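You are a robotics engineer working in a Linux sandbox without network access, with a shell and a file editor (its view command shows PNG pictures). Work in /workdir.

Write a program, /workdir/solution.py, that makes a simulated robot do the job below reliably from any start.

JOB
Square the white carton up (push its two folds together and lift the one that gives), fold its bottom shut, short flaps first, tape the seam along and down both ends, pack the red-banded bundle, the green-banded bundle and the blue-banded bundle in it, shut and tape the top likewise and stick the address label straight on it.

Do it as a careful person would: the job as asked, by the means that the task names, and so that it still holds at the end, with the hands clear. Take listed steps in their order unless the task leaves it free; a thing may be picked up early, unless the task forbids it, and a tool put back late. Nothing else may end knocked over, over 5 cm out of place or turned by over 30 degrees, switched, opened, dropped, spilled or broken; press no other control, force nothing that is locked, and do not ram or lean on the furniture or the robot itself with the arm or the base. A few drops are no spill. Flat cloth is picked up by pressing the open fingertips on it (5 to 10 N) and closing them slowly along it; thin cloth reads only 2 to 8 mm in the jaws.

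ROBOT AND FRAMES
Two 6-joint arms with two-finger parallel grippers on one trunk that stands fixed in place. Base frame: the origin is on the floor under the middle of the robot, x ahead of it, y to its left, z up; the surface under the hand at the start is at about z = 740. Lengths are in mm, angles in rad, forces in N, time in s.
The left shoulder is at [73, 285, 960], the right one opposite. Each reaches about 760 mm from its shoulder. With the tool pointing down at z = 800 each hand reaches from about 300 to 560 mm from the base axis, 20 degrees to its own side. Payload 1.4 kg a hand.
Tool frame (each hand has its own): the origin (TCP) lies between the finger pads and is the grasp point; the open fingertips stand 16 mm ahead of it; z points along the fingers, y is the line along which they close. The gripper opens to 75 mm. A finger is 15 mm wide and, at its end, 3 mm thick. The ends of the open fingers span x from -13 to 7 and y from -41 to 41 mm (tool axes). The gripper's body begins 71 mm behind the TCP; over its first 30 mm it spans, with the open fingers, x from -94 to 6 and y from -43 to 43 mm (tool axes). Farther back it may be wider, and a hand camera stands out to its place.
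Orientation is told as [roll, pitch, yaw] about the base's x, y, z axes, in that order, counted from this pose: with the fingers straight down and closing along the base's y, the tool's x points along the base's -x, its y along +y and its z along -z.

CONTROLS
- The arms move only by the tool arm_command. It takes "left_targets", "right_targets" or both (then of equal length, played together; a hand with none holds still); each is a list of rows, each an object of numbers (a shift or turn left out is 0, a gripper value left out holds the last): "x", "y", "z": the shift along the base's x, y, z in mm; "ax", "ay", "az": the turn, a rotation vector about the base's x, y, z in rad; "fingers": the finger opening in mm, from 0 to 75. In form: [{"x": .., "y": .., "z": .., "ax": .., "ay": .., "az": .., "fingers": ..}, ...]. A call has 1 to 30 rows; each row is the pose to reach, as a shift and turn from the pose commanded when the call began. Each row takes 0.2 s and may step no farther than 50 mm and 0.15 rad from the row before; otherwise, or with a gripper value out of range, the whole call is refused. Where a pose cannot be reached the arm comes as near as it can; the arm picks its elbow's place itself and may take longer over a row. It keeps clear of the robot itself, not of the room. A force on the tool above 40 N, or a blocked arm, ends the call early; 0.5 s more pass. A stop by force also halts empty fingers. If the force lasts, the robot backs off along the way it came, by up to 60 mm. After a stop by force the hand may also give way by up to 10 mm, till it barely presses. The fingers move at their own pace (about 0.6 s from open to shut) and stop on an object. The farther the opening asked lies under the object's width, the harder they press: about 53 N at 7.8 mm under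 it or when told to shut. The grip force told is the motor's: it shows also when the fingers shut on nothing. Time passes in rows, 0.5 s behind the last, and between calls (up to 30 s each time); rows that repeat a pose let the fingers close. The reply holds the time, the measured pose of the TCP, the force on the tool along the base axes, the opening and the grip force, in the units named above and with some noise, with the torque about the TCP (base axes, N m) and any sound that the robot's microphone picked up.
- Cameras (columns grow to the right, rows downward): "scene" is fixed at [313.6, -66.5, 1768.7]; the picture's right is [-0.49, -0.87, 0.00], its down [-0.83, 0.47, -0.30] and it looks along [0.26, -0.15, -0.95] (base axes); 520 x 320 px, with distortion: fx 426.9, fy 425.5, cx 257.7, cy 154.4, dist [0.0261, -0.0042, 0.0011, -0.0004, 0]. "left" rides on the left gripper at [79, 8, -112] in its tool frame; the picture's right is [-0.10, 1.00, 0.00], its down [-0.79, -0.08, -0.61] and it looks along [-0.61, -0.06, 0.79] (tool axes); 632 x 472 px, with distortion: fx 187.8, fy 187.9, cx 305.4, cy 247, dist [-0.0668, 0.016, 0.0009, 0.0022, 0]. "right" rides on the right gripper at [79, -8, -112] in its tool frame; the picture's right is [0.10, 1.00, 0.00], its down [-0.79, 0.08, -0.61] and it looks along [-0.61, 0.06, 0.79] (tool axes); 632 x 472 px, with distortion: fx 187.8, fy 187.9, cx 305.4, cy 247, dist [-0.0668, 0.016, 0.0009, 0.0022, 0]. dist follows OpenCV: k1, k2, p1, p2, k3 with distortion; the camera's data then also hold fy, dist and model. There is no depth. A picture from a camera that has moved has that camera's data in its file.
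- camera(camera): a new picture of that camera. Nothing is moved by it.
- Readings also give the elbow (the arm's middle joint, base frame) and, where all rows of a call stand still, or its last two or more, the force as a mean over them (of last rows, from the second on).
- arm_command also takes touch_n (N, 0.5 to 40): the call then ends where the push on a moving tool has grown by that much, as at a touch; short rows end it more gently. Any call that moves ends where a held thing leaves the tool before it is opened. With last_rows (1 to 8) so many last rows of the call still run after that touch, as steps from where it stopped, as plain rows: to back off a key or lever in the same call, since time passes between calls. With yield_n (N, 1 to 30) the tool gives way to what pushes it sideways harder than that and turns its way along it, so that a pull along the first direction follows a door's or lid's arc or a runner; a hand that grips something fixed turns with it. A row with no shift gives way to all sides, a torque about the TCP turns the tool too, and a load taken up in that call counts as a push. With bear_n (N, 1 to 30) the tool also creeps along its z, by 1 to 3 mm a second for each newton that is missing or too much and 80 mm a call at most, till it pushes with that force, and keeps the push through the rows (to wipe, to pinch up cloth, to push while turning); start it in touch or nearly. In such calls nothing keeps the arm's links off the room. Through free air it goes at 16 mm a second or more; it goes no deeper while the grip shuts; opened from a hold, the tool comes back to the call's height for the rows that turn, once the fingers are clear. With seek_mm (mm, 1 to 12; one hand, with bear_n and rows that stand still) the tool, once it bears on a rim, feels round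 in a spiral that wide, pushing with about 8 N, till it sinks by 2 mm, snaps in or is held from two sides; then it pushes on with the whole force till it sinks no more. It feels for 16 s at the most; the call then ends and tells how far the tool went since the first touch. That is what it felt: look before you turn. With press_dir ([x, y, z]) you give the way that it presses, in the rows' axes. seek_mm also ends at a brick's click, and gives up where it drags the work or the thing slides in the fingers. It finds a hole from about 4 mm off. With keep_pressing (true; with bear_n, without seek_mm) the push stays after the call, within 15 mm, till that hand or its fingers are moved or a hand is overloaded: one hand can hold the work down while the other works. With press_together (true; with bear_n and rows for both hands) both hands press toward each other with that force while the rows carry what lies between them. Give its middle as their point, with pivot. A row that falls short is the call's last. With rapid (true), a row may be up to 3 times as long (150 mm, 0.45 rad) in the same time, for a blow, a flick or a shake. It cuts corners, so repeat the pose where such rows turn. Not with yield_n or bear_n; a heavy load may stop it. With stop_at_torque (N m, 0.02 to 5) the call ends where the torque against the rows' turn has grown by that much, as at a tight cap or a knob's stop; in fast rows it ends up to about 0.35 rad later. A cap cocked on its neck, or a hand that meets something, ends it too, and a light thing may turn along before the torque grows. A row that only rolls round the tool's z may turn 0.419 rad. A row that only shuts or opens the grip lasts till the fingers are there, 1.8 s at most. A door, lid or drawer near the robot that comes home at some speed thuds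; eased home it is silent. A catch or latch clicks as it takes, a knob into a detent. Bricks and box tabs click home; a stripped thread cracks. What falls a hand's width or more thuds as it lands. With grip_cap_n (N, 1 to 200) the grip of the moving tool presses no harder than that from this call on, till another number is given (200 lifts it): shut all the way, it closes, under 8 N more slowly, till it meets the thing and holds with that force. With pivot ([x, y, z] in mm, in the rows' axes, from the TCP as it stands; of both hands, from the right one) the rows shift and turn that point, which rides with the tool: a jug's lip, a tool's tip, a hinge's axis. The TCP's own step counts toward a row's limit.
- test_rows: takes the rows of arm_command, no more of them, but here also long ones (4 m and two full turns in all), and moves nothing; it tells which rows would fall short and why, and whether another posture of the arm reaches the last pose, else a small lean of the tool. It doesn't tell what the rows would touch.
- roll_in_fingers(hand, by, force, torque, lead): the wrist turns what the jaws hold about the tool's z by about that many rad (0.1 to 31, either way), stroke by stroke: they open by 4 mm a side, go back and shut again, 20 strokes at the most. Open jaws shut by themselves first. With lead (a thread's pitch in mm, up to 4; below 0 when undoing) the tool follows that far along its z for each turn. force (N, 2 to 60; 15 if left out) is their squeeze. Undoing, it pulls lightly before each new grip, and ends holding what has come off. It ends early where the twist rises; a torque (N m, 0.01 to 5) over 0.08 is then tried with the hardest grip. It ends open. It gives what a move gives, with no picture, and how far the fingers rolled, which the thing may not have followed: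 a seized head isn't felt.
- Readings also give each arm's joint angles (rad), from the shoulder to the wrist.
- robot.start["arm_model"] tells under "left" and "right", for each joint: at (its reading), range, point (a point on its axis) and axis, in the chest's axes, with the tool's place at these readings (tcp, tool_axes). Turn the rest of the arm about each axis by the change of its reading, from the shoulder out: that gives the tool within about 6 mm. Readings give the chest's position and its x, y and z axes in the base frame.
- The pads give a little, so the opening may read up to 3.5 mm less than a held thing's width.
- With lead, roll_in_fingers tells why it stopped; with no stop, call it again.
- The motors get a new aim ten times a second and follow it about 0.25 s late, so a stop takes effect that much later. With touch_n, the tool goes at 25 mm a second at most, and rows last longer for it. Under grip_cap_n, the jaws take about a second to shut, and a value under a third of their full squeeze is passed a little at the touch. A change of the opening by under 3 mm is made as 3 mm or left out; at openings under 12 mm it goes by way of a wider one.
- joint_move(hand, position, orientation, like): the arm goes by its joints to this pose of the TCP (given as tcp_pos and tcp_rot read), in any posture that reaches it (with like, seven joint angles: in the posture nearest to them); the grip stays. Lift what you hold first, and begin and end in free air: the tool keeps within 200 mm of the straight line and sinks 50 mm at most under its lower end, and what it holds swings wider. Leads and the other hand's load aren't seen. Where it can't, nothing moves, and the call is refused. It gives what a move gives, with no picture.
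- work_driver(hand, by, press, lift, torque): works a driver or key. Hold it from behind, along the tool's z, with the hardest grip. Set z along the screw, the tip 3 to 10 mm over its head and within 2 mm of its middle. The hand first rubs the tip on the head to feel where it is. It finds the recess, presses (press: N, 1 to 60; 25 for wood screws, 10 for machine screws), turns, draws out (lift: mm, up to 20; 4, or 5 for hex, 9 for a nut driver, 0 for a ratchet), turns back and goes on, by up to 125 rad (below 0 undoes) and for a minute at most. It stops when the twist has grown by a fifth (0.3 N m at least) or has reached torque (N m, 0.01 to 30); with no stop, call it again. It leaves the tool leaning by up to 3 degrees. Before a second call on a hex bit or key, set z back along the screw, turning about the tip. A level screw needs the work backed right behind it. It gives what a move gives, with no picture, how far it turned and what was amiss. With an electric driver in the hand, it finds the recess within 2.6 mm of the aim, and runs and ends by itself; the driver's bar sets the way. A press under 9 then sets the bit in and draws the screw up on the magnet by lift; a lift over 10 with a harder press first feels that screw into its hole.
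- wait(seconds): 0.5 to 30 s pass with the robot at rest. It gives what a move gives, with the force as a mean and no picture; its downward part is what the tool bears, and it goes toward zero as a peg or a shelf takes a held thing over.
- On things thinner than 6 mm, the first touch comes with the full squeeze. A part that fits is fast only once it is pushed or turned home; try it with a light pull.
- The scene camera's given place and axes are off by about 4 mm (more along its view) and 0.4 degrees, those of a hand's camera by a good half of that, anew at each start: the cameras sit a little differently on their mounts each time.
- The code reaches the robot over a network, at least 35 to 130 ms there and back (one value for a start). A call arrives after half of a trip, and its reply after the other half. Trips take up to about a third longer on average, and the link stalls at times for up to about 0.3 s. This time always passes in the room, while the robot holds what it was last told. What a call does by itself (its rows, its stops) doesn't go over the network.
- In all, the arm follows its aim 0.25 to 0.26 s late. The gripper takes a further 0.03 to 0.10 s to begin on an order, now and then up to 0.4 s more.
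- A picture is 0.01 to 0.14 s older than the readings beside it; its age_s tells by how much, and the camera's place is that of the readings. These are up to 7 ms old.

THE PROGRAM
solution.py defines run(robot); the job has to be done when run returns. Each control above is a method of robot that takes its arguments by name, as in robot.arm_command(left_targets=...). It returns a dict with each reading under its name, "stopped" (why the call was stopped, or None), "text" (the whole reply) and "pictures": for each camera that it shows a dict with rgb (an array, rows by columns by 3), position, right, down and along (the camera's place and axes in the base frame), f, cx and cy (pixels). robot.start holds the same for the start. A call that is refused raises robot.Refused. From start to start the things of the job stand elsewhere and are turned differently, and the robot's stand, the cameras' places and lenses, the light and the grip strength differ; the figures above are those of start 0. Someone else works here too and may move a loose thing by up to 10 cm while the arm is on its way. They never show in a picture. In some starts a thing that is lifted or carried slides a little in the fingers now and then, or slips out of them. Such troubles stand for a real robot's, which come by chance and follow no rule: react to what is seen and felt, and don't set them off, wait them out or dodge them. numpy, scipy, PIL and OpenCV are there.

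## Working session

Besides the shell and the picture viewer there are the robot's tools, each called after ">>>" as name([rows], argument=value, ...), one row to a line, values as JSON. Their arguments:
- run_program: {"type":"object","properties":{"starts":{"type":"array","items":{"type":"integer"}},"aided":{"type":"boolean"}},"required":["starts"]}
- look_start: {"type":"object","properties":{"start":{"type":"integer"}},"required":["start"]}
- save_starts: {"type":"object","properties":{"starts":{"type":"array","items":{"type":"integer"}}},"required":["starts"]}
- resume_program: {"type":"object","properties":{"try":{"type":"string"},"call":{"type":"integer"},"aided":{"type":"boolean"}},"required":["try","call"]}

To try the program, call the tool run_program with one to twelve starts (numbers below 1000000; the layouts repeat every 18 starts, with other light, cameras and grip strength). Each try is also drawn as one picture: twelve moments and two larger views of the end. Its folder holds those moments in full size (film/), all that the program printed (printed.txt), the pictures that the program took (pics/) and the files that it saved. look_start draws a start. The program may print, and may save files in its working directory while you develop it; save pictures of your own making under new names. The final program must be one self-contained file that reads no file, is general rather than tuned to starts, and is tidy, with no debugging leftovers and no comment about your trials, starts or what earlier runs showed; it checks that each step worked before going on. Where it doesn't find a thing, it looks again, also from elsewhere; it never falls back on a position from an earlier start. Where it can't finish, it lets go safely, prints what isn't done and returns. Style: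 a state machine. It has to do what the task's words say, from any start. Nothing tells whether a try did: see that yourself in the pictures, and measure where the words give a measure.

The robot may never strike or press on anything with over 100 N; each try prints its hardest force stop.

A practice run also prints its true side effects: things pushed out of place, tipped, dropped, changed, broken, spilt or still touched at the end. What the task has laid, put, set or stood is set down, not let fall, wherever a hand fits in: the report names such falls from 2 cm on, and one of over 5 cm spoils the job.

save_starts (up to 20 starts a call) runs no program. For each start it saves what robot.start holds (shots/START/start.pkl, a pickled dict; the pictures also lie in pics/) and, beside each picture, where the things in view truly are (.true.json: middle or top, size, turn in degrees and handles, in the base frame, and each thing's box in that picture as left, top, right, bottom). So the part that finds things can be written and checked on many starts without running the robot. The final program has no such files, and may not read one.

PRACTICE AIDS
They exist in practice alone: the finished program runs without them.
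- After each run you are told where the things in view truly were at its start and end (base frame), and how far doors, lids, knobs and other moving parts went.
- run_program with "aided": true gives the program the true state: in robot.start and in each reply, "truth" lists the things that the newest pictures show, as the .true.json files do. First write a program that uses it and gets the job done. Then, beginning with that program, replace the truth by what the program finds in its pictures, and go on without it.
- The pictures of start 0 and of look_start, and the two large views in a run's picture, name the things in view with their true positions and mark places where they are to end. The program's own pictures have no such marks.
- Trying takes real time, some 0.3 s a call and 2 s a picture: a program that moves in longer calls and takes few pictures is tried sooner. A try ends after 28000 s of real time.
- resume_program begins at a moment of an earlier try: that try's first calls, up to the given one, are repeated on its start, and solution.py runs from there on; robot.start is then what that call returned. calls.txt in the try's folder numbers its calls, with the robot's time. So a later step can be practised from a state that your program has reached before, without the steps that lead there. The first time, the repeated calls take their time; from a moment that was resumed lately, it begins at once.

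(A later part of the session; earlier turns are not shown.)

```bash
cd /workdir && tail -12 src/a_core.py; head -32 src/b_body.py; cat src/d_carton.py src/e_things.py src/g_survey.py
```

```text
    def balls(self, q, opening=None, load=None, as_read=False):
        """Centres and radii of balls that fill the arm and its load, for readings q."""
        errors = self.errors * (not as_read)
        tool, places, ways = self.chain(np.asarray(q) + errors[:6] * DEG)
        hand = np.vstack([hand_balls(self.fingers if opening is None else opening),
                          self.load if load is None else load])
        links = [places[..., a, :] * (1 - t) + places[..., a + 1, :] * t
                 for a, t in ((1, 0.45), (1, 0.7), (1, 1), (2, 0.25), (2, 0.5), (2, 0.75), (3, 0.6))]
        links += [places[..., a, :] + self.side * far * ways[..., a, :] for a, far in ((3, 22), (3, -22), (4, 48), (4, 70))]
        centres = np.concatenate([np.stack(links, -2), tool.at(hand[:, :3])], -2) + errors[6:9]
        return centres, np.r_[LINK_RADII, hand[:, 3]]


# ---------------------------------------------------------------- moving

SHELF_TOP = 856.0
SHELF = block(Pose(), (-130, -432, 815), (163, 432, SHELF_TOP))
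FEET = [block(Pose(), (10, y - 45, SHELF_TOP), (125, y + 45, 930)) for y in (-300, 300)]
MAST = block(Pose(), (-125, -62, SHELF_TOP), (-16, 62, 1800))
ROW_MM, ROW_RAD = 46.0, 0.135
MOST_GIVE = 101.0       # an arm whose command lies much farther off counts as blocked
NO_LOAD = np.zeros((0, 4))
NEAR_TIP = np.clip(20 + 0.3 * hand_balls(0)[:, 2], 0, None)     # room that the fingers need not keep at work


def all_turns(directions=200, rolls=12):
    """Orientations spread evenly over all that there are."""
    k = np.arange(directions) + 0.5
    up, around = 1 - 2 * k / directions, k * math.pi * (3 - math.sqrt(5))
    ring = np.sqrt(1 - up ** 2)
    frames = np.array([axes(z, x=X) for z in np.column_stack([ring * np.cos(around), ring * np.sin(around), up])])
    return (frames[:, None] @ about(Z, np.arange(rolls) * 2 * math.pi / rolls)).reshape(-1, 3, 3)


TURNS = all_turns()


def padded(radii):
    """The radii of an arm's balls with the room that the robot keeps between its arms' links."""
    return radii + np.where(radii >= 35, 24, np.where(radii >= 19, 14, 4))


def apart(balls, others):


# ---------------------------------------------------------------- the carton

HALF = np.array([110.0, 75.0, 50.5])    # inner half sizes; x along the seam, z toward the top flaps
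BOARD, FLAP = 3.0, 77.0
SIDES = {'left': -X, 'right': X, 'front': -Y, 'back': Y}
SHORT, LONG = ('left', 'right'), ('front', 'back')
TOP, BOTTOM = 1, -1
ON_FLAPS, ON_BOTTOM = TABLE + HALF[2] + FLAP, TABLE + HALF[2] + BOARD    # the height of its middle as it stands


def half_width(side):
    return HALF[1] if side in SHORT else HALF[0]


def cut_edges(width):
    """The three cut edges of both faces of a flap, and the far side of the brown strip on its free edge."""
    rows = []
    for z, face in ((BOARD, Z), (0, -Z)):
        rows += edge((-width, FLAP, z), (width, FLAP, z), Y, face, spacing=7)
        rows += edge((-width, FLAP, z), (width, FLAP, z), -face, Y, face, spacing=10)
        for s in (1, -1):
            rows += edge((s * width, 0, z), (s * width, FLAP, z), s * X, face, spacing=7)
    return Outline(whiteness, rows)


CUT_EDGES = {side: cut_edges(half_width(side) - 2.4) for side in SIDES}
CREASES = {(side, s): Outline(whiteness, edge((-half_width(side), s, BOARD), (half_width(side), s, BOARD), s * Y,
                                              spacing=7)) for side in SIDES for s in (1, -1)}
CORNERS = {(side, s): Outline(whiteness, edge((s * (half_width(side) + 1), -48, BOARD),
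                                              (s * (half_width(side) + 1), 48, BOARD), s * X, spacing=7))
           for side in SIDES for s in (1, -1)}


class Carton:
    """The opened carton: its pose, how far it is out of square, and how far each flap is folded in."""

    def __init__(self, pose, skew=0.0, angles=None):
        self.pose, self.skew = pose, skew
        self.angles = {(side, end): 0.0 for side in SIDES for end in (TOP, BOTTOM)} | (angles or {})

    @property
    def taped(self):
        return self.angles['front', BOTTOM] > 1

    @property
    def lid(self):
        """The frame in the middle of the opening at its top, under the long flaps when they are shut."""
        return self.pose @ Pose(HALF[2] * Z)

    def at(self, pose):
        return Carton(pose, self.skew, self.angles)

    def folded(self, angles):
        return Carton(self.pose, self.skew, self.angles | angles)

    def righted(self):
        """The standing carton with its sides and ends renamed, so that its top is up and its left is to the left."""
        carton = self
        for axis, wrong in ((X, self.pose.R[2, 2] < 0), (Z, self.pose.R[1, 0] > 0)):
            if wrong:
                R = about(axis, math.pi)
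                names = {side: max(SIDES, key=lambda other: SIDES[other] @ R @ SIDES[side]) for side in SIDES}
                angles = {(names[side], end * round(R[2, 2])): angle for (side, end), angle in carton.angles.items()}
                carton = Carton(carton.pose @ Pose(R=R), carton.skew * R[2, 2], angles)
        return carton

    def wall(self, side, end=TOP):
        """The frame in the middle of a wall's inner face: y toward one end, z outward."""
        n, leaning = SIDES[side], about(Z, self.skew) @ SIDES[side]
        middle, out = (n * HALF[0], leaning) if side in SHORT else (leaning * HALF[1], n)
        return self.pose @ Pose(middle, axes(out, y=end * Z))

    def flap(self, side, end, angle=None):
        """The frame in the middle of a flap's crease: y toward its free edge, z out of its outer face."""
        angle = self.angles[side, end] if angle is None else angle
        return self.wall(side, end) @ Pose([0, 46.5 if side in SHORT else 50.5, 0], about(X, -angle))

    def blocks(self):
        parts = {}
        for side in SIDES:
            width = half_width(side)
            parts[f'carton {side} wall'] = block(self.wall(side), (-width, -50.5, 0), (width, 50.5, BOARD))
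            for end in (TOP, BOTTOM):
                parts[f'carton {side} flap {end}'] = block(self.flap(side, end), (3 - width, 0, 0),
                                                           (width - 3, FLAP, BOARD))
        return parts

    def balls(self):
        spots = [part.pose.at(grid(span(part.half[0] - 4, 40), span(part.half[1] - 4, 40), [0]))
                 for part in self.blocks().values()]
        return np.insert(np.vstack(spots), 3, 5, 1)

    def outline(self, without=()):
        """The edges at which the white board may stand out from what lies behind it."""
        walls, parts = {side: self.wall(side) for side in SIDES}, []
        for side, wall in walls.items():
            for s in (1, -1):
                neighbour = max(walls.values(), key=lambda other: s * other.R[:, 2] @ wall.R[:, 0])
                parts.append(CORNERS[side, s].at(wall).beside(neighbour.R[:, 2]))
            for end in (end for end in (TOP, BOTTOM) if (side, end) not in without):
                flap, cut = self.flap(side, end), CUT_EDGES[side]
                shut = sum(self.angles[other, end] > 85 * DEG for other in LONG)
                if shut and (side in SHORT or end == BOTTOM):
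                    cut = cut[:0]
                elif shut == 2:
                    cut = cut[cut.points[:, 1] < FLAP - 1]
                parts += [cut.at(flap), CREASES[side, -1].at(flap).beside(wall.R[:, 2]),
                          CREASES[side, 1].at(self.flap(side, end, 0)).beside(flap.R[:, 2])]
        return Outline(whiteness, np.vstack([part.rows for part in parts]))


def flap_angle(shot, carton, side, angles):
    """The one of some angles at which the edges of a top flap show best; the nearer to its last, the better."""
    walls, edges = [part for name, part in carton.blocks().items() if f'{side} flap {TOP}' not in name], CUT_EDGES[side]
    flaps = carton.flap(side, TOP, angles)
    inner, outer = (shot.colour_at(whiteness, flaps.at(edges.points + gap * edges.out), walls) for gap in (-2.5, 2.5))
    shown = edges.faces(flaps.inverse().at(shot.camera().p))
    scores = np.nansum(np.clip(inner - outer, -0.4, 0.7) * shown, -1)
    return angles[(scores - 3 * np.abs(angles - carton.angles[side, TOP])).argmax()]


def fit_carton(shots, carton, loose, rise=0.01, blocks=()):
    def model(x):
        angles = {(side, TOP): carton.angles[side, TOP] + change * DEG for side, change in zip(SIDES, x[5:])}
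        return Carton(slid(carton.pose, x[:3]) + x[3] * Z, carton.skew + x[4] * DEG, carton.angles | angles)

    spread = [8, 8, 3, rise, 0.01 if carton.taped else 1.5]
    spread += [4 if side in loose else 0.7 if carton.angles[side, TOP] < 85 * DEG else 0.01 for side in SIDES]
    x, doubt, part = fit(shots, lambda x: model(x).outline(), spread, (*carton.blocks().values(), *blocks), (5, 3, 2, 2))
    return model(x), part * (doubt[:3].max() < 1.5 + rise / 3)


def locate_carton(shot, carton, reach, loose, rise=0.01, blocks=()):
    """Seeks the carton near where it was; loose gives the range of angles of those top flaps that have moved.

    Gives the carton and how much of it was found, 0 if too little.
    """
    found = []
    for skew in carton.skew + span(0 if max(carton.angles.values()) > 0.5 or reach < 35 else 12, 4) * DEG:
        firm = Carton(Pose(), skew, carton.angles).outline([(side, TOP) for side in loose])
        points, eye = carton.pose.at(firm.points), shot.camera().p
        firm = firm[~np.any([part.hides(eye, points) for part in (*carton.blocks().values(), *blocks)], 0)]
        pose = search([shot], firm, carton.pose, reach, reach / 4, min(reach / 3, 10), 12 / reach ** 2)
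        guess = Carton(pose, skew, carton.angles)
        found.append(fit_carton([shot], guess, loose, rise, blocks))
        for side, ends in loose.items():
            guess = guess.folded({(side, TOP): flap_angle(shot, guess, side, np.arange(*ends, 1.5) * DEG)})
            if abs(guess.angles[side, TOP] - carton.angles[side, TOP]) > 3 * DEG:
                found.append(fit_carton([shot], guess, loose, rise, blocks))
    return max(found, key=lambda one: one[1])


# ---------------------------------------------------------------- the other things

def flat_outline():
    """The upper faces of the flat carton's flaps; x runs from its left fold to the right, y to its top."""
    def corner(x, y):
        return x, y, 6.3 + 5.2 * min(x + 185, 150) / 150

    rows = []
    for side in (1, -1):
        for x0, x1, end in ((-183, -38, 123.5), (-32.4, 183, 127.2)):
            rows += edge(corner(x0, side * end), corner(x1, side * end), side * Y)
            rows += edge(corner(x0, side * 51), corner(x0, side * end), -X)
            rows += edge(corner(x1, side * 51), corner(x1, side * end), X)
    return Outline(whiteness, rows)


FLAT = flat_outline()


def band_rows(x=18.5, y=28.0, z=32.5):
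    """The band round a bundle, which lies along x."""
    rows = []
    for s in (1, -1):
        rows += edge((s * x, -y, z), (s * x, y, z), s * X, spacing=4)
        for height, out, face, across in ((z, s * Y, Z, s * Y), (z, Z, s * Y, Z), (0, -Z, s * Y, 0 * Z)):
            rows += edge((-x, s * y, height), (x, s * y, height), out, face, across, 4)
        for end in (1, -1):
            rows += edge((end * x, s * y, 0), (end * x, s * y, z), end * X, s * Y, spacing=4)
    return rows


BANDS = {'red': Outline(redness, band_rows()), 'green': Outline(greenness, band_rows()),
         'blue': Outline(blueness, band_rows())}


def gun_outline():
    """The red hub and handle of the tape gun, which lies on its side; x runs from the handle to the hub."""
    ways = about(Z, np.arange(36) * 10 * DEG)
    rows = [(37 * R[:, 0] + 26 * Z, R[:, 1], R[:, 0], Z, 0 * Z) for R in ways]
    rows += edge((-192, -35, 14), (-192, -13, 14), -X, Z, -X)
    for y, out in ((-35, -Y), (-13, Y)):
        rows += edge((-192, y, 14), (-64, y, 14), out, Z, out, 6)
        rows += edge((-192, y, -14), (-64, y, -14), -Z, out, spacing=6)
    return Outline(redness, rows)


GUN, GUN_HEIGHT = gun_outline(), TABLE + 29
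LABEL, LABEL_HEIGHT = Outline(whiteness, rectangle((-38, -57), (38, 57), 0)), TABLE + 75    # -y is its free end
LEAN = Pose(2 * Z, about(X, 59.2 * DEG))    # the leaflet's sheet, from the middle of its lower edge
LEAFLET = Outline(whiteness, edge((-210, 0, 0), (210, 0, 0), -Y, spacing=10)
                  + edge((-210, 0, 0), (-210, 190, 0), -X, spacing=10)
                  + edge((210, 0, 0), (210, 190, 0), X, spacing=10)).at(LEAN)
TABLE_SIDE = Outline(warmth, edge((0, -250, 0), (0, 350, 0), -X, spacing=10))
BUNDLE = np.array([98.0, 55.0, 34.0])


def locate_bundle(shots, colour, pose, reach, rise=0.01):
    """A bundle's pose near a first one, or None."""
    band = BANDS[colour]
    found, part = locate(shots, band, pose, reach, 90, 9, rise=rise)
    inner, outer = (middle([shot.colour_at(band.colour, found.at(grid((-x, x), span(22, 11), [32.5]))) for shot in shots])
                    for x in (14, 34))
    return slid(found, (0, 0, 180 * (found.R[:, 0] @ pose.R[:, 0] < 0))) if part > 0.35 and inner > outer + 0.12 else None


def bundle_block(pose):
    return block(pose, BUNDLE * [-0.5, -0.5, 0], BUNDLE * [0.5, 0.5, 1])


def gun_blocks(pose):
    return {'gun body': block(pose, (-60, -75, -29), (125, 58, 29)),
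            'gun handle': block(pose, (-195, -38, -29), (-60, -10, 15))}


# ---------------------------------------------------------------- getting to know the place

def overview(job):
    """Pictures of the whole table from high above."""
    arm, shots = job.right, []
    for heading, roll in ((0.55, 1.2), (1.0, 0), (0.15, -1.6), (-0.4, -1.2), (-1.0, -1.7), (-1.0, 1.2)):
        job.travel(arm, arm.tool([heading, -0.1, 1.45, 1.5, math.pi / 2, roll]))
        shots.append(job.shot(arm))
    return shots


def find_flat(shots):
    """The flat carton's pose and the sightings of it, in pictures that are not yet calibrated."""
    guesses = [search([shot], FLAT, flat_pose(350, -250, 0), (240, 300), 90, 20) for shot in shots]
    guesses += [slid(guess, (0, 0, 180)) for guess in guesses]
    seen = [list(filter(None, (sighting(shot, FLAT.at(guess)) for shot in shots))) for guess in guesses]
    return max(zip(guesses, seen), key=lambda pair: sum(len(one[1]) for one in pair[1]))


def find_table(shots, things):
    """The frame in the table's front left corner, x along its front, given places of things that lie on it."""
    changes = grid(np.arange(-560, -30, 6), [0], span(24, 1.5))
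    poses = flat_pose(*things.mean(0)[:2], 0) @ Pose(R=about(Z, (changes[:, 2] - 135) * DEG)) @ Pose(changes * X)
    poses = poses[poses.inverse().at(things)[..., 0].min(-1) > 15]
    side = poses[support(shots, TABLE_SIDE, poses, 7).argmax()]
    x = fit(shots, lambda x: TABLE_SIDE.at(side.nudged([x[0], 0, 0, 0, 0, x[1]])), (8, 2))[0]
    side = side.nudged([x[0], 0, 0, 0, 0, x[1]])
    depths = side.local(things)[:, 1].min() + np.arange(-260, -18, 3.0)
    points = side.at(grid(depths, np.arange(20, 900, 10), [0])[:, [1, 0, 2]])
    total, count = 0, 0
    for shot in shots:
        white, warm = (shot.colour_at(colour, points).reshape(len(depths), -1, 8) for colour in (whiteness, warmth))
        step = sum(np.abs((values[4:] - values[:-4]).mean(-1)) for values in (np.log(white + 0.1), warm))
        usual = middle(white[warm > 0.3])
        wood = ((warm[4:] > 0.3) & (white[:-4] < 1.25 * usual + 0.6)).all(-1) & np.isfinite(step)
        total, count = total + np.where(wood, np.minimum(step, 0.2), 0).sum(-1), count + wood.sum(-1)
    return side @ Pose(depths[2 + (total / (count + 15)).argmax()] * Y)


def feeder_part(shots, label):
    """How much of the feeder's dark foot shows where it would, behind a label that lies so."""
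    points = label.at(grid(span(50, 10), (50, 65, 78), [-50]))
    return sum(((shot.colour_at(warmth, points) < 0.1) & (shot.colour_at(whiteness, points) < 0.9)).sum()
               for shot in shots)


def locate_label(shots, pose, reach):
    """The pose of the label on its feeder, or None."""
    pose, part = locate(shots, LABEL, pose, reach, 90, 9)
    return max((pose, slid(pose, (0, 0, 180))), key=lambda one: feeder_part(shots, one)) if part > 0.4 else None


def place_things(job, shots):
    """Finds the things on the table in pictures, and notes them as obstacles. Gives the names of those not found."""
    missing = []
    for colour in BANDS:
        pose = locate_bundle(shots, colour, flat_pose(500, -50, 0), (300, 400))
        job.note_bundle(colour, pose) if pose else missing.append(f'the {colour}-banded bundle')
    pose = locate_label(shots, flat_pose(640, -50, 0, LABEL_HEIGHT), (260, 360))
    job.note_label(pose) if pose else missing.append('the label')
    pose, part = locate(shots, GUN, flat_pose(200, -550, 0, GUN_HEIGHT), (260, 240), 180, 12)
    job.note_gun(pose) if part > 0.4 else missing.append('the tape gun')
    pose, part = locate(shots, LEAFLET, flat_pose(520, -380, -125 * DEG), (260, 340), 60, 18)
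    if part > 0.4:
        job.things['leaflet'] = block(pose @ LEAN, (-215, 0, -30), (215, 312, 4))
    job.table = find_table(shots, np.array([pose.p for pose in (job.flat, *job.bundles.values())]))
    job.things['wall'] = block(job.table, (-200, -2000, -800), (0, 2000, 2000))
    return missing


def varied_views(job, arm, count):
    """Tool poses that show the flat carton from postures as unlike as can be, in a short order."""
    poses, _, part = job.viewpoints(arm, job.flat.at(FLAT.points[::8]), (200, 430), 0.45, count=15000)
    q = arm.reach(poses)[0]
    q = q[(job.clearance(arm, q) > 45) & (part > min(0.6, 0.8 * part.max()))]
    chosen, order = [arm.q], [arm.q]
    while len(chosen) <= min(count, len(q)):
        chosen.append(q[np.min([norm((q - one) * [1.5, 1.5, 1.5, 1, 1, 0.6]) for one in chosen], 0).argmax()])
    chosen.pop(0)
    while chosen:
        order.append(chosen.pop(int(np.argmin([np.abs(one - order[-1]).max() for one in chosen]))))
    return [arm.true_pose(one) for one in order[1:]]


def study_arm(job, arm, sightings):
    """Learns an arm's errors by looking at the flat carton from many sides. Gives the pictures."""
    shots = []
    for pose in varied_views(job, arm, 10):
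        job.travel(arm, pose, margin=30)
        shots.append(job.shot(arm))
        seen = sighting(shots[-1], FLAT.at(job.flat))
        if seen:
            sightings.append(seen)
            job.flat = calibrate(sightings, FLAT, job.flat)[0]
    return shots


def survey(job):
    """Finds the things, and learns from the flat carton how far the arms are off their readings."""
    job.rest(job.left)
    job.shot(job.left)
    shots = overview(job)
    guess, sightings = find_flat(shots)
    if len(sightings) < 2:
        raise Failed('the flat carton is not in sight')
    job.flat = calibrate(sightings, FLAT, guess)[0]
    job.note_flat(job.flat)
    place_things(job, shots)
    for arm in (job.right, job.left):
        study_arm(job, arm, sightings)
        job.rest(arm)
    if len(sightings) < 12:
        raise Failed('the flat carton was not seen often enough')
    missing = place_things(job, overview(job))
    if missing:
        raise Failed('not found: ' + ', '.join(missing))
    return shelve
```

```bash
cd /workdir && cat src/h_bundles.py src/i_open.py
```

```text
# ---------------------------------------------------------------- handling the bundles

def both_ways(poses):
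    return join(poses, Pose(R=about(Z, math.pi)) @ poses)


def pitched(degrees):
    return about(Y, np.asarray(degrees) * DEG) @ READ_UPRIGHT


def bundle_grips():
    """Grips of a bundle, a row for each place and pitch, with the holds that they turn into, and their costs.

    The first of a row is square; the others are askew, and the bundle turns true as the fingers shut.
    """
    rows, slants = grid((0, -20, 20, -32, 32), span(70, 10)), grid((0, -10, 10, -20, 20), (0, -11, 11, -22, 22))
    middles, turns = Pose(rows[:, None, :1] * X + 17 * Z), pitched(rows[:, 1])[:, None]
    square = Pose((6 + np.abs(slants[:, :1]) / 2 + 0 * rows[:, None, :1]) * Z, turns.repeat(len(slants), 1))
    grips = middles @ Pose(R=about(Z, slants[:, 1] * DEG) @ about(X, slants[:, 0] * DEG)) @ square
    balls, shifts = hand_balls(74), span(8, 2)[:, None] * Y
    room = np.array([(bundle_block(Pose()).distance((grips + shift).at(balls[:, :3])) - balls[:, 3]).min(-1)
                     for shift in shifts])
    cost = (np.abs(rows) @ [1 / 200, 1 / 600] + np.maximum(np.abs(rows[:, 1]) - 45, 0) / 150)[:, None]
    cost = cost + np.abs(slants) @ [1 / 70, 1 / 90] + np.maximum(5 - room.max(0), 0) ** 2 / 25
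    centred = shifts[(room - np.abs(shifts[:, 1:2, None]) / 100).argmax(0)]
    return both_ways(grips + centred), both_ways(middles @ square), np.tile(cost, (2, 1))


BUNDLE_BALLS = grid((-40, -13, 13, 40), (-18.5, 18.5), (9, 25), [9])
FOOT = grid((-49, -16, 16, 49), (-27.5, 0, 27.5), [17])
GRIPS, HOLDS, GRIP_COSTS = bundle_grips()
PACK_GRIPS = {colour: both_ways(stack([Pose([x, 0, 30], pitched(pitch))]))      # they leave the hand room in the carton
              for colour, (x, pitch) in zip(BANDS, ((-35, -8), (32, 10), (-10, 4)))}
SHELF_PLACES = slid(Pose(SHELF_TOP * Z), grid((75, 100), (-105, -10, 85), (-15, 0, 15)))


def grip_scores(job, arm, colour, pose, grips):
    """Scores grips of a bundle at a pose, and the way down to them."""
    options = dict(opening=70, touching=True, ignore=('arm', 'bundle ' + colour))
    return np.minimum(*(job.rate(arm, pose @ grips + height * Z, **options) for height in (0, 45)))


def find_bundle(job, colour):
    """Looks for a bundle where it was last, and then all over the table."""
    pose = job.bundles[colour]
    arm = job.nearer_arm(pose.p)
    job.rest(job.other(arm))
    found = locate_bundle([job.look_from(arm, pose.at(FOOT + 20 * Z))], colour, pose, 130)
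    if not found:
        job.rest(job.left)
        found = locate_bundle(overview(job), colour, flat_pose(450, -150, 0), (350, 500))
    if not found:
        raise Failed(f'the {colour}-banded bundle is lost')
    job.note_bundle(colour, found)


def pick_bundle(job, arm, colour, grip, hold):
    """Takes a bundle up with a grip that leaves it in this hold."""
    planned = job.bundles[colour]
    job.rest(job.other(arm))
    job.travel(arm, planned @ grip + 50 * Z, 74)
    pose = locate_bundle([job.shot(arm)], colour, planned, 120, rise=5 if planned.p[2] < TABLE + 20 else 1)
    job.note_bundle(colour, pose) if pose else find_bundle(job, colour)
    if not pose or np.max(np.divide(planned.gap(pose), (30, 0.3))) > 1 or arm.reach(pose @ grip)[1] < -0.01:
        raise Failed(f'the {colour}-banded bundle is not where it was')
    job.move(arm, pose @ grip + 38 * Z)
    job.settle(arm, 1.5)
    job.move(arm, pose @ grip, speed=60)
    job.settle(arm, 2)
    if arm.true_pose().p[2] > arm.aim.pose.p[2] + 4 or not 46 < job.grip(arm, 0) < 67:
        job.grip(arm, 74)
        job.shift(arm, 50 * Z)
        raise Failed(f'the {colour}-banded bundle was not gripped')
    del job.things['bundle ' + colour]
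    arm.hold(hold, BUNDLE_BALLS, 0.8)
    job.shift(arm, 45 * Z, speed=80)


def lay_bundle(job, arm, colour, hold, goal):
    job.travel(arm, goal @ hold + 30 * Z)
    job.settle(arm, 3)
    job.move(arm, goal @ hold, speed=40)
    job.grip(arm, 72)
    job.note_bundle(colour, goal)
    job.shift(arm, 50 * Z)
    found = locate_bundle([job.shot(arm)], colour, goal, 30)
    job.note_bundle(colour, found) if found else find_bundle(job, colour)


def move_bundle(job, colour, goals, worth, good, least):
    """Carries a bundle to the goal of most worth that is good. Tells whether a grip above the least served."""
    goals, worth = goals[worth > 0], np.tile(worth[worth > 0], 2)
    goals, options = join(goals, goals @ Pose(R=about(Z, math.pi))), []
    for arm in job.arms:
        scores = grip_scores(job, arm, colour, job.bundles[colour], GRIPS)
        scores = np.where(scores > 0.15, np.minimum(scores, 0.8) - GRIP_COSTS, -9)
        usable = np.flatnonzero(scores.max(1) > least)
        ease = arm.reach(goals[:, None] @ HOLDS[usable, 0])[1] / 0.2
        total = np.where(ease > 0.25, worth[:, None] + 0.3 * np.minimum(ease, 1) + scores.max(1)[usable], -9)
        for k in np.flatnonzero(total.max(1, initial=-9) > -9):
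            options += [(total[k, n], arm, goals[k], usable[n], scores[usable[n]].argmax())
                        for n in np.argsort(-total[k])[:4] if total[k, n] > -9]
    for _, arm, goal, number, slant in sorted(options, key=lambda option: -option[0])[:400]:
        if grip_scores(job, arm, colour, goal, HOLDS[[number], slant])[0] > 0.3 and good(goal):
            pick_bundle(job, arm, colour, GRIPS[number, slant], HOLDS[number, slant])
            lay_bundle(job, arm, colour, HOLDS[number, slant], goal)
            return True
    return False


def to_shelf(job, colour, least):
    room = np.min([np.full(len(SHELF_PLACES.p), 60.0)]
                  + [bundle_block(pose).distance(SHELF_PLACES.at(FOOT)).min(-1)
                     for other, pose in job.bundles.items() if other != colour], 0)
    grips = PACK_GRIPS[colour]
    ease = np.minimum(*(job.right.reach(SHELF_PLACES[:, None] @ grips + height * Z)[1] for height in (0, 60)))
    worth = np.where(room > 22, np.minimum(ease.max(1) / 0.25, 1), -1)
    return move_bundle(job, colour, SHELF_PLACES, worth - norm(SHELF_PLACES.p - job.bundles[colour].p) / 1500,
                       lambda goal: grip_scores(job, job.right, colour, goal, grips).max() > 0.3, least)


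def into_reach(job, colour, least):
    """Lays a bundle where it can be taken from above."""
    pose = job.bundles[colour]
    goals = slid(pose, grid(span(240, 30), span(240, 30), np.arange(0, 180, 30)))
    room = job.table_room(goals.at(FOOT), ('bundle ' + colour,))
    goals, room = goals[room > 12], room[room > 12]
    upright = HOLDS[(HOLDS.R[:, 0, 2, 2] < -0.75) & (HOLDS.p[:, 0, 0] == 0), 0]
    ease = np.max([np.clip(arm.reach(goals[:, None] @ upright)[1] / 0.2, 0, 1).sum(1) for arm in job.arms], 0)
    worth = np.minimum(ease / 6, 1) + np.minimum(room, 40) / 100 - norm(goals.p - pose.p) / 1000 - 0.5
    return move_bundle(job, colour, goals, worth, lambda goal: max(
        grip_scores(job, arm, colour, goal, upright).max() for arm in job.arms) > 0.5, least)


def shelve(job):
    """Makes room on the table: the bundles wait on the robot's own shelf till the carton is ready."""
    for colour in BANDS:
        if 'bundle ' + colour not in job.things:
            find_bundle(job, colour)
    lying = [colour for colour, pose in job.bundles.items() if pose.p[2] < TABLE + 20]
    if not lying:
        return place_flat
    for least in (0.4, 0.1, -1):
        if any(move(job, colour, least) for move in (to_shelf, into_reach) for colour in lying):
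            return shelve
    raise Failed('no bundle can be reached')


# ---------------------------------------------------------------- squaring the carton up

FINGER_EDGE = np.array([7.0, 0, 16])
FLAT_RIM = np.vstack([grid(span(185, 37), (-127, 127), [6]), grid((-185, 185), span(127, 42), [6])])
FLAT_GRIPS = stack([placed(spot, about(Z, roll * DEG) @ R, TIP) for spot in grid((0, -50, 50), (0, -50, 50), [11])
                    for roll in (0, 90, 180, 270) for R in pitched([0, -20, 20])])
STOP_LEANS = (0, 0.1, 0.2, 0.3)


def fold_stop(lean, opened=0):
    """The shut left fingers against the left fold, in the flat carton's frame, with the walls opened by degrees."""
    return placed([-187.6, 0, 1.3 + 7 * lean], about(Y, -0.2 * opened * DEG) @ axes([0.466, lean, -1], y=-X), TIP)


def fold_lifter(opened=2):
    """The open right fingers under the right fold, which swings up on an arc."""
    spot = [35.1 + 150 * math.cos(opened * DEG), 0, 3.2 + 150 * math.sin(opened * DEG)]
    return placed(spot, axes([-0.675, 0, -1], x=-X), FINGER_EDGE)


def squeeze_scores(job, flats):
    """Scores an array of poses of the flat carton for being squared up there, for each lean of the left hand."""
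    options = dict(touching=True, ignore=('arm', 'carton'))
    right = np.min([job.rate(job.right, flats @ fold_lifter(angle) + 12 * Z, -force * flats.R[:, :, 0], opening=64,
                             **options) for angle, force in ((2, 18), (50, 4), (95, 0), (143, 0))], 0)
    left = [np.min([job.rate(job.left, flats @ fold_stop(lean, angle) + 12 * Z, opening=0, **options)
                    for angle in (0, 95)], 0) - lean for lean in STOP_LEANS]
    lying = job.table_room(flats.at(grid((-185, -75, 35), (-150, 150), [60])), ('carton', 'wall'), overhang=130)
    return np.minimum(left, np.minimum(right, lying / 20))


def find_flat_again(job, arm=None, reach=130):
    """Looks for the flat carton, from where a hand stands or else from above."""
    shot = job.shot(arm) if arm else job.look_from(job.right, job.flat.at(FLAT_RIM), (260, 400), 0.75)
    pose, part = locate([shot], FLAT, job.flat, reach, reach / 3, 10 if reach > 50 else 4)
    if part < 0.5 and not arm:
        pose, part = locate(overview(job), FLAT, job.flat, 200, 60, 14)
    if part < 0.4:
        raise Failed('the flat carton is not to be seen')
    job.note_flat(pose)
    return pose


def drag(job, arm, start, end, force):
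    """Presses the fingertips on something that lies on the table, and draws it along."""
    job.move(arm, start, push=-3 * Z, speed=40)
    pull = 0.3 * force * unit(end.p - start.p + 1e-6)
    steps = [Step(start.toward(end, part), -force * Z + pull * (part > 0)) for part in np.linspace(0, 1, 5)]
    job.follow({arm: steps}, 60)
    job.follow({arm: [Step(arm.true_pose()), Step(arm.true_pose() + 45 * Z)]}, 80)


def place_flat(job):
    """Draws the flat carton to where both hands can get at its folds."""
    arm = job.right
    job.rest(job.left)
    flat = find_flat_again(job)
    xs, ys, yaws = range(290, 501, 15), range(-380, -139, 15), range(-120, -74, 5)
    goals = slid(Pose(TABLE * Z), grid(xs, ys, yaws))
    score = np.minimum(squeeze_scores(job, goals).max(0), job.table_room(goals.at(FLAT_RIM), ('carton',), 110) / 25)
    score = uniform_filter(np.clip(score, -0.3, 1).reshape(len(xs), len(ys), -1), 3, mode='constant').ravel()
    if squeeze_scores(job, stack([flat])).max() > min(0.45, 0.7 * score.max()):
        return square_up
    for number in np.argsort(norm(goals.p - flat.p) / 1000 - score)[:60]:
        swing = wrap(yaw_of(goals[number]) - yaw_of(flat)) / DEG
        goal = slid(goals[number], (0, 0, 0.15 * swing + np.clip(swing, -3, 3)))
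        swept = stack([flat.toward(goal, part) for part in np.linspace(0, 1, 7)])
        grips = job.rate(arm, swept[:, None] @ FLAT_GRIPS + 12 * Z, touching=True, ignore=('carton',)).min(0)
        if grips.max() > 0.2 and job.table_room(swept[1:].at(FLAT_RIM), ('carton',), 150).min() > -5:
            grip = FLAT_GRIPS[(grips - norm(FLAT_GRIPS.p[:, :2]) / 150 + FLAT_GRIPS.R[:, 2, 2] * -2).argmax()]
            job.travel(arm, flat @ grip + 30 * Z, 75)
            drag(job, arm, flat @ grip, goal @ grip, 8)
            job.note_flat(goals[number])
            return place_flat
    raise Failed('there is no room to square the carton up')


def square_up(job):
    """Pushes the folds together, lifts the right one, and bends the walls on past square so that they stay."""
    left, right, flat = job.left, job.right, job.flat
    lean = STOP_LEANS[squeeze_scores(job, stack([flat])).argmax()]
    job.travel(right, flat @ (fold_lifter() + (12, 0, 25)), 64)
    job.travel(left, flat @ (fold_stop(lean) + (-8, 0, 20)), 0)
    for arm in job.arms:
        job.settle(arm, 2)
    frames = {arm: find_flat_again(job, arm, 20) for arm in job.arms}
    along = flat.R[:, 0]
    stop, lifter = frames[left] @ fold_stop(lean), frames[right] @ fold_lifter()
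    job.follow({left: [Step(stop + (-4 * along - 3 * Z))], right: [Step(lifter + (4 * along - 3 * Z))]}, 40)
    for force, down, up in ((0, 3, 0), (3, 3, 0), (6, 3, 0), (12, 3, 0), (18, 3, 0), (18, 0, 4), (18, 0, 12), (18, 0, 24)):
        job.follow({left: [Step(stop, force * along - 3 * Z)],
                    right: [Step(lifter + up * Z, -force * along - down * Z, point=FINGER_EDGE)]}, 30)
        job.trace(force, up)
        if abs(norm(left.true_pose().p - right.true_pose().p) - norm(stop.p - lifter.p)) > 20:
            raise Failed('a hand has slipped off its fold')
        if 0 < force < 18:
            stop, lifter = Pose(left.true_pose().p, stop.R), Pose(right.true_pose().p, lifter.R)
    frames = {left: stop @ fold_stop(lean).inverse(), right: lifter @ fold_lifter().inverse()}

    def lifting(angle, force, down):
        way = flat.R @ unit([220 + 150 * math.cos(angle * DEG), 0, 150 * math.sin(angle * DEG)])
        return {left: [Step(frames[left] @ fold_stop(lean, angle), force * way * [1, 1, 0] - 3 * Z)],
                right: [Step(frames[right] @ fold_lifter(angle), -force * way - down * Z, point=FINGER_EDGE)]}

    for stage in ((25, 10, 0), (35, 6, 0), (50, 4, 0), (70, 4, 0), (90, 3, 2), (95, 1, 5)):
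        job.follow(lifting(*stage), 40)
        job.trace(*stage)
    job.move(left, left.true_pose() + -35 * along + 25 * Z)
    job.shift(left, -70 * along + 60 * Z)
    for angle, down in ((110, 3), (125, 2), (143, 2), (143, 2), (125, 1), (108, 1), (97, 0)):
        job.follow({right: lifting(angle, 0, down)[right]}, 50)
        job.trace(angle, down)
    job.shift(right, 35 * Z + 20 * along, speed=50)
    del job.things['carton']
    job.note_carton(Carton(flat @ Pose([-66, 0, 77], about(X, -math.pi / 2)), 5 * DEG))
    return stand_up
```

```bash
cd /workdir && cat src/j_stand.py src/k_shut.py
```

```text
# ---------------------------------------------------------------- standing the carton up

def carton_corners(carton):
    return np.vstack([carton.flap(side, end).at(grid((-half_width(side), half_width(side)), (0, FLAP), [0]))
                      for side, end in carton.angles])


def sight_carton(job, shot, reach, loose=(), rise=0.01, guesses=({},)):
    """The carton as it shows in a picture, or None. Guesses hold angles of its flaps, the likeliest first."""
    others = [thing for name, thing in job.things.items() if not name.startswith(('carton', 'wall'))]
    fits = [locate_carton(shot, job.carton.folded(angles), reach, dict(loose), rise, others) for angles in guesses]
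    found, part = max(fits, key=lambda one: one[1] + 0.08 * (one is fits[0]))
    if part < 0.38:
        return None
    job.note_carton(found.at(found.pose + (job.carton.pose.p - found.pose.p) * Z))
    return found


def find_carton(job, loose=(), guesses=({},)):
    """Looks for the carton from one place above it after another, till two pictures agree."""
    seen, reach = {}, 45
    for number in range(6):
        corners = carton_corners(job.carton)
        corners = corners[corners[:, 2] > corners[:, 2].max() - 85]
        shot = job.look_from(job.right, corners, (210, 340), 0.65, number > 0)
        found = sight_carton(job, shot, reach, loose, guesses=guesses)
        for earlier, other in seen.items() if found else ():
            if norm(carton_corners(found) - carton_corners(other)).max() < 14:
                both = (fit_carton([earlier, shot], one, loose) for one in (found, other))
                job.note_carton(max(both, key=lambda one: one[1])[0])
                return job.carton
        seen, reach = (seen | {shot: found}, 45) if found else (seen, 130)
    raise Failed('the carton is not to be seen')


def glance(job, arm):
    """The carton as an arm sees it from where it stands, so that the arm's errors there drop out."""
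    return sight_carton(job, job.shot(arm), 30, rise=4) or job.carton


def hover(job, arm, pose, fingers, eye=None):
    """Brings a hand to a pose that is given by a function of the carton, and gives the carton as seen then."""
    job.travel(arm, pose(job.carton), fingers)
    carton = glance(job, eye or arm)
    job.move(arm, pose(carton))
    job.settle(arm, 1.5)
    return carton


def hand_room(carton, poses, opening, ignore=()):
    """How far the hand keeps from the carton at each of the tool poses."""
    balls = hand_balls(opening)
    centres = poses.at(balls[:, :3])
    return np.min([(part.distance(centres) - balls[:, 3]).min(-1) for name, part in carton.blocks().items()
                   if not name.startswith(ignore)], 0)


def pinches(carton, end):
    """Tool poses, in the carton's frame, that take one of the flaps at one of its ends by the free edge."""
    turns = np.concatenate([about(Z, span(72, 8) * DEG) @ axes(-Y, y=s * Z) for s in (1, -1)])
    return join(*(carton.at(Pose()).flap(side, end) @ placed([x, FLAP - 10, BOARD / 2], turns, [-3, 0, 4])
                  for side in SIDES for x in span(half_width(side) - 21, 18)))


def plan_carry(job, carton, end, goals, worth):
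    """The score, the arm, the pinch at one end and the goal that serve best to carry the carton."""
    grips, options = pinches(carton, end), []
    room = np.minimum(hand_room(carton.at(Pose()), grips, 24) / 10, 1 - 0.2 * (np.abs(grips.p[:, 0]) > 95))
    grips, room = grips[room > 0.25], room[room > 0.25]
    for arm in job.arms:
        ease = dict(opening=24, touching=True, ignore=('arm', 'carton'))
        first = np.min([room] + [job.rate(arm, carton.pose @ grips @ Pose(-back * Z), **ease) for back in (0, 40)], 0)
        among = np.argsort(-first)[:120]
        ends = goals[:, None] @ grips[among]
        last = np.minimum(np.minimum(arm.reach(ends)[1], arm.reach(ends + 40 * Z)[1]) / 0.25, 1)
        score = np.minimum(last, first[among])
        score = np.where(score > 0.25, score + 0.2 * (last + first[among]) + worth[:, None], -9)
        i, j = np.unravel_index(np.argsort(-score, axis=None)[:80], score.shape)
        score = np.where(job.rate(arm, ends[i, j], **ease) > 0.4, score[i, j], -9)
        options.append((score.max(), arm, grips[among[j[score.argmax()]]], goals[i[score.argmax()]]))
    return max(options, key=lambda option: option[0])


def carry_carton(job, arm, grip, goal):
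    """Takes the carton by a flap and stands it at a goal."""
    back = Pose(-40 * Z)
    job.rest(job.other(arm))
    pose = hover(job, arm, lambda seen: seen.pose @ grip @ back, 30).pose @ grip
    job.move(arm, pose, speed=50)
    job.settle(arm, 2.5, 1)
    job.trace('at the flap')
    if not 1 < job.grip(arm, 0) < 5:
        job.move(arm, pose @ back, 30)
        raise Failed("the carton's flap was not gripped")
    carton = job.carton
    job.forget('carton')
    arm.hold(grip, carton.at(Pose()).balls(), 0.9)
    job.shift(arm, 30 * Z, speed=60)
    job.trace('lifted')
    job.travel(arm, goal @ grip + 30 * Z, pace=0.7)
    job.settle(arm, 3, 1)
    job.trace('carried')
    job.move(arm, goal @ grip, speed=40)
    job.move(arm, goal @ grip, push=-1.5 * Z, speed=40)
    job.trace('down')
    job.grip(arm, 30)
    job.note_carton(carton.at(goal).righted())
    job.move(arm, goal @ grip @ back, speed=60)
    job.trace('let go')


def plan_swivel(job, goal):
    """The score of turning the lying carton clockwise to a goal, and the poses of both tools.

    One hand pushes on the edge of its near upper flap, the other on the far one.
    """
    own, tools = job.carton.at(Pose()), {}
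    path = stack([job.carton.pose.toward(goal, part) for part in np.linspace(0, 1, 5)])
    scores = [job.table_room(path[1:].at(own.balls()[:, :3]), ('carton',), 140).min() / 25]
    slants = grid(span(20, 10), span(40, 10), (0, 180))
    turns = about(X, slants[:, 0] * DEG) @ about(Y, slants[:, 1] * DEG) @ about(Z, slants[:, 2] * DEG) @ READ_UPRIGHT
    for arm, end in ((job.left, BOTTOM), (job.right, TOP)):
        flap = own.flap('front', end)
        pushes = flap @ placed([-70 * arm.side * flap.R[0, 0], FLAP + 9, 0], turns, -6 * Z)
        away = Pose(flap.R @ [0, 15, 0]) @ pushes
        poses = join(path[:1, None] @ away + 45 * Z, path[:1, None] @ away, path[:, None] @ pushes,
                     path[-1:, None] @ away, path[-1:, None] @ away + 45 * Z)
        score = job.rate(arm, poses, opening=0, ignore=('arm', 'carton')).min(0) - np.abs(slants) @ [0.008, 0.004, 0]
        tools[arm] = poses[:, score.argmax()]
        scores.append(score.max())
    return min(scores), tools


def swivel(job, goal, tools):
    for arm in job.arms:
        job.travel(arm, tools[arm][0], 0)
    job.follow({arm: [Step(pose) for pose in tools[arm][1:]] for arm in job.arms}, 60)
    job.note_carton(job.carton.at(goal))
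    job.trace('swivelled')


def stand_up(job):
    """Stands the carton on its top flaps; first it is turned, if no hand gets at a bottom flap."""
    job.rest(job.left)
    carton = find_carton(job)
    if abs(carton.skew) > 25 * DEG:
        raise Failed('the carton has not stayed open')
    changes = grid(span(60, 30), span(60, 30), np.arange(-48, 100, 12))
    goals = slid(work_place(job, ON_FLAPS), changes)
    room = job.table_room(goals.at(grid((-113, 0, 113), (-78, 0, 78), [-120])), ('carton',), 35)
    worth = np.tile(np.minimum(room / 15, 1) - np.abs(changes) @ [0.001, 0.001, 0.002] - 1, 2)
    goals = join(*(goals @ Pose(R=about(axis, math.pi)) for axis in (X, Y)))
    score, *plan = plan_carry(job, carton, BOTTOM, goals, worth)
    options = []
    for angle, drift in grid((25, 35, 45, 55), (-1, 0, 1)) if score < 0.8 else ():
        goal = slid(carton.pose, (0, 0, -angle)) + about(Z, -angle / 2 * DEG) @ carton.pose.R[:, 2] * angle * drift
        ease, tools = plan_swivel(job, goal)
        if ease > 0.2:
            later = plan_carry(job, carton.at(slid(goal, (-12, 0, 6))), BOTTOM, goals, worth)[0]
            options.append((min(later, 0.4 + ease) - angle / 200, goal, tools))
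    best = max(options, key=lambda option: option[0], default=(-9,))
    job.trace('stand', round(score, 2), round(best[0], 2))
    if max(score, best[0]) < -1:
        raise Failed('the carton cannot be stood up')
    if best[0] > score + 0.2:
        swivel(job, *best[1:])
        return stand_up
    carry_carton(job, *plan)
    return line_up


def line_up(job):
    """Sets the standing carton where both hands can work at its top."""
    job.rest(job.left)
    carton = find_carton(job)
    work = work_place(job, carton.pose.p[2])
    here, there = work_scores(job, stack([carton.pose, work]))
    job.trace('line up', round(here, 2), round(there, 2), work.p, round(yaw_of(work) / DEG))
    if here > min(0.5, 0.7 * there) or np.max(np.divide(carton.pose.gap(work), (11, 4 * DEG))) < 1:
        return pack if carton.taped and len(job.packed) < len(BANDS) else fold_short
    score, *plan = plan_carry(job, carton, TOP, stack([work, slid(work, (0, 0, 180))]), np.zeros(2))
    if score < 0:
        raise Failed('the carton cannot be set in place')
    carry_carton(job, *plan)
    return line_up


# ---------------------------------------------------------------- folding the flaps shut

HEEL_TIP, HEEL_WAY = np.array([-12.0, 0, 15]), unit([81.0, 0, 80])      # the ridge behind the shut fingers
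SPRUNG = 47 * DEG                                                       # where a flap rests that has been shut
SHUT = {(side, TOP): math.pi / 2 for side in SIDES}
LID_GUESSES = [SHUT | {(side, TOP): SPRUNG for side in sides} for sides in ((), ('front',), ('back',), SIDES)]
PADDLE = np.array([-40, 65.0, -58])                                     # on the broad back of an open finger
SHORT_STROKE = [(12, 17, 35, 7.5), (25, 15, 35, 8), (40, 12, 35, 7.5), (55, 8, 35, 7), (70, 2, 30, 6.5),
                (85, -6, 25, 6.5), (96, -14, 20, 7), (104, -21, 18, 7),
                (104, -21, 18, 7)]                                      # the flap's angle, the heel's slope and overlap, the force
LONG_STROKE = [(12, 12, 9.5), (25, 10, 10.5), (37, 8, 11), (50, 6, 11.5), (60, 4, 10.5), (72, 2, 9.5), (83, 0, 9),
               (90, 0, 10)]                                             # the flap's angle, the paddle's roll, the force


def heel_step(spot, way, slope, back, push, yaw=0, roll=0):
    """The heel on a spot, some way back from the fingertips, which point along a way and rise by a slope."""
    ahead = about(Z, yaw * DEG) @ way * math.cos(slope * DEG) + Z * math.sin(slope * DEG)
    R = axes(ahead, x=Z) @ about(Z, roll * DEG) @ axes(HEEL_WAY, x=X).T
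    point = HEEL_TIP - back * HEEL_WAY - Y * np.sign(R[2, 1]) * (3 + 0.22 * back) * min(1, abs(roll) / 15)
    return Step(placed(spot, R, point), push, 0, point)


def short_stroke(carton, side, yaw=0, roll=0, shift=0):
    """The heel bears on the free edge of a short flap, and slides it in and down from where it stands."""
    way, now = -carton.wall(side).R[:, 2], carton.angles[side, TOP] / DEG
    stages = [stage for stage in SHORT_STROKE if stage[0] > now + 8]
    stages = [(now, stages[0][1], 35, force) for force in (3, 6.5)] + stages
    return [heel_step(carton.flap(side, TOP, angle * DEG).at([shift, FLAP, BOARD]) - 8 * Z * (angle < 90), way, slope,
                      back, force * (0.15 * way * (angle < 80) - Z), yaw, roll) for angle, slope, back, force in stages]


def long_step(carton, side, angle, roll, force):
    """The left paddle bears on the left end of a long flap's free edge."""
    along, inward = carton.pose.R[:, 0], -carton.wall(side).R[:, 2]
    R = axes(along - 0.14 * Z, y=-Z) @ about(Z, -SIDES[side][1] * roll * DEG)
    spot = carton.flap(side, TOP, angle * DEG).at([0, FLAP, BOARD]) - 90 * along
    return Step(placed(spot, R, PADDLE), force * (0.12 * inward - Z), 75, PADDLE)


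def long_stroke(carton, side):
    """The paddle slides a long flap in and down from where it stands."""
    now = carton.angles[side, TOP] / DEG
    stages = [stage for stage in LONG_STROKE if stage[0] > min(now, 70) + 6]
    return [long_step(carton, side, *stage) for stage in [(now, stages[0][1], force) for force in (3, 7)] + stages]


def bridge_step(carton, height, force, back=0, aside=0):
    """The right heel across the free edges of both short flaps."""
    return heel_step(carton.lid.at([back - 3, 25 + aside, height]), -carton.pose.R[:, 0], 0, 59, -force * Z, 0, -8)


def latch_step(carton, height, force):
    """The right fingertips on the folded front flap."""
    return heel_step(carton.lid.at([65, -32, height]), -carton.pose.R[:, 0], -14, 0, -force * Z, 0, -8)


def bear(job, arm, steps, settled=3):
    """Goes through steps that press down, harder where the tool lags behind and less hard where it runs ahead."""
    extra = 0.0
    for number, step in enumerate(steps):
        for _ in range(3):
            job.follow({arm: [Step(step.pose, step.push - extra * Z, step.fingers, step.point)]}, 60)
            if number > 2 and number % 2: job.trace(number, round(extra, 1))
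            behind = lag(arm)[2] * (number >= settled)
            extra = np.clip(extra + 0.12 * behind, -1, 3.5)
            if behind < 9:
                break


def fold_short(job):
    """Breaks the creases of the short flaps, so that they stay half folded."""
    carton = job.carton
    side = next((side for side in SHORT if carton.angles[side, TOP] < 49 * DEG), None)
    if not side:
        return fold_long
    arm, options = job.left if side == 'left' else job.right, grid(span(30, 10), span(45, 15), span(25, 25))
    poses = stack([stack([step.pose for step in short_stroke(carton, side, *one)[1::2]]) for one in options])
    score = np.minimum(job.rate(arm, poses, opening=0, ignore=('arm', 'carton')),
                       hand_room(carton, poses, 0, ('carton ' + side,)) / 15).min(1)
    chosen = options[(score - np.abs(options) @ [1 / 200, 1 / 300, 1 / 300]).argmax()]
    job.rest(job.other(arm))
    carton = hover(job, arm, lambda seen: short_stroke(seen, side, *chosen)[0].pose + 28 * Z, 0)
    steps = short_stroke(carton, side, *chosen)
    bear(job, arm, steps)
    job.follow({arm: [Step(steps[-4].pose), Step(steps[-5].pose + 55 * Z)]}, 80)
    job.note_carton(job.carton.folded({(side, TOP): 55 * DEG}))
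    job.rest(job.left)
    find_carton(job, {side: (-6, 80)})
    return fold_short if side == 'left' else line_up


def fold_down(job, side, upto=90):
    """Brings the left hand over a long flap and folds it. Gives the steps beyond an angle, which are left out."""
    eye = job.right if side == 'front' else job.left
    steps = long_stroke(hover(job, job.left, lambda seen: long_stroke(seen, side)[0].pose + 25 * Z, 75, eye), side)
    later = sum(stage[0] > upto for stage in LONG_STROKE)
    bear(job, job.left, steps[:len(steps) - later])
    return steps[len(steps) - later:]


def fold_long(job):
    """Holds the short flaps down and folds the long ones over them; the left hand stays to keep all shut."""
    left, right = job.arms
    if max(job.carton.angles[side, TOP] for side in LONG) < 20 * DEG:
        carton = hover(job, right, lambda seen: bridge_step(seen, 85, 0).pose, 0)
        bear(job, right, [bridge_step(carton, *mark) for mark in ((45, 1), (30, 4, -7), (15, 7, -13), (0, 11, -15))])
        if lag(right)[2] > 10:
            raise Failed('the short flaps do not go down')
        job.note_carton(job.carton.folded({(side, TOP): 95 * DEG for side in SHORT}))
        steps = fold_down(job, 'front', 50)
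        job.follow({right: [bridge_step(carton, *mark) for mark in ((8, 0, -10), (45, 0, 25, 8), (100, 0, 80, 10))]}, 80)
        bear(job, left, steps, 0)
    else:
        fold_down(job, 'front')
    job.note_carton(job.carton.folded({(side, TOP): math.pi / 2 for side in (*SHORT, 'front')}))
    carton = hover(job, right, lambda seen: latch_step(seen, 30, 0).pose, 0)
    bear(job, right, [latch_step(carton, 4, force) for force in (3, 11)])
    job.follow({left: [Step(left.true_pose()), Step(left.true_pose() + 100 * Z)]}, 100)
    fold_down(job, 'back')
    job.move(left, left.aim.pose, push=-12 * Z, point=PADDLE)
    job.follow({right: [latch_step(carton, height, 0) for height in (4, 50)]}, 80)
    job.note_carton(job.carton.folded(SHUT))
    carton = find_carton(job, guesses=LID_GUESSES)
    job.trace('shut')
    if abs(lag(left)[2]) > 12 or min(carton.angles[side, TOP] for side in LONG) < 80 * DEG:
        raise Failed('the long flaps are not held shut')
    return swing
```

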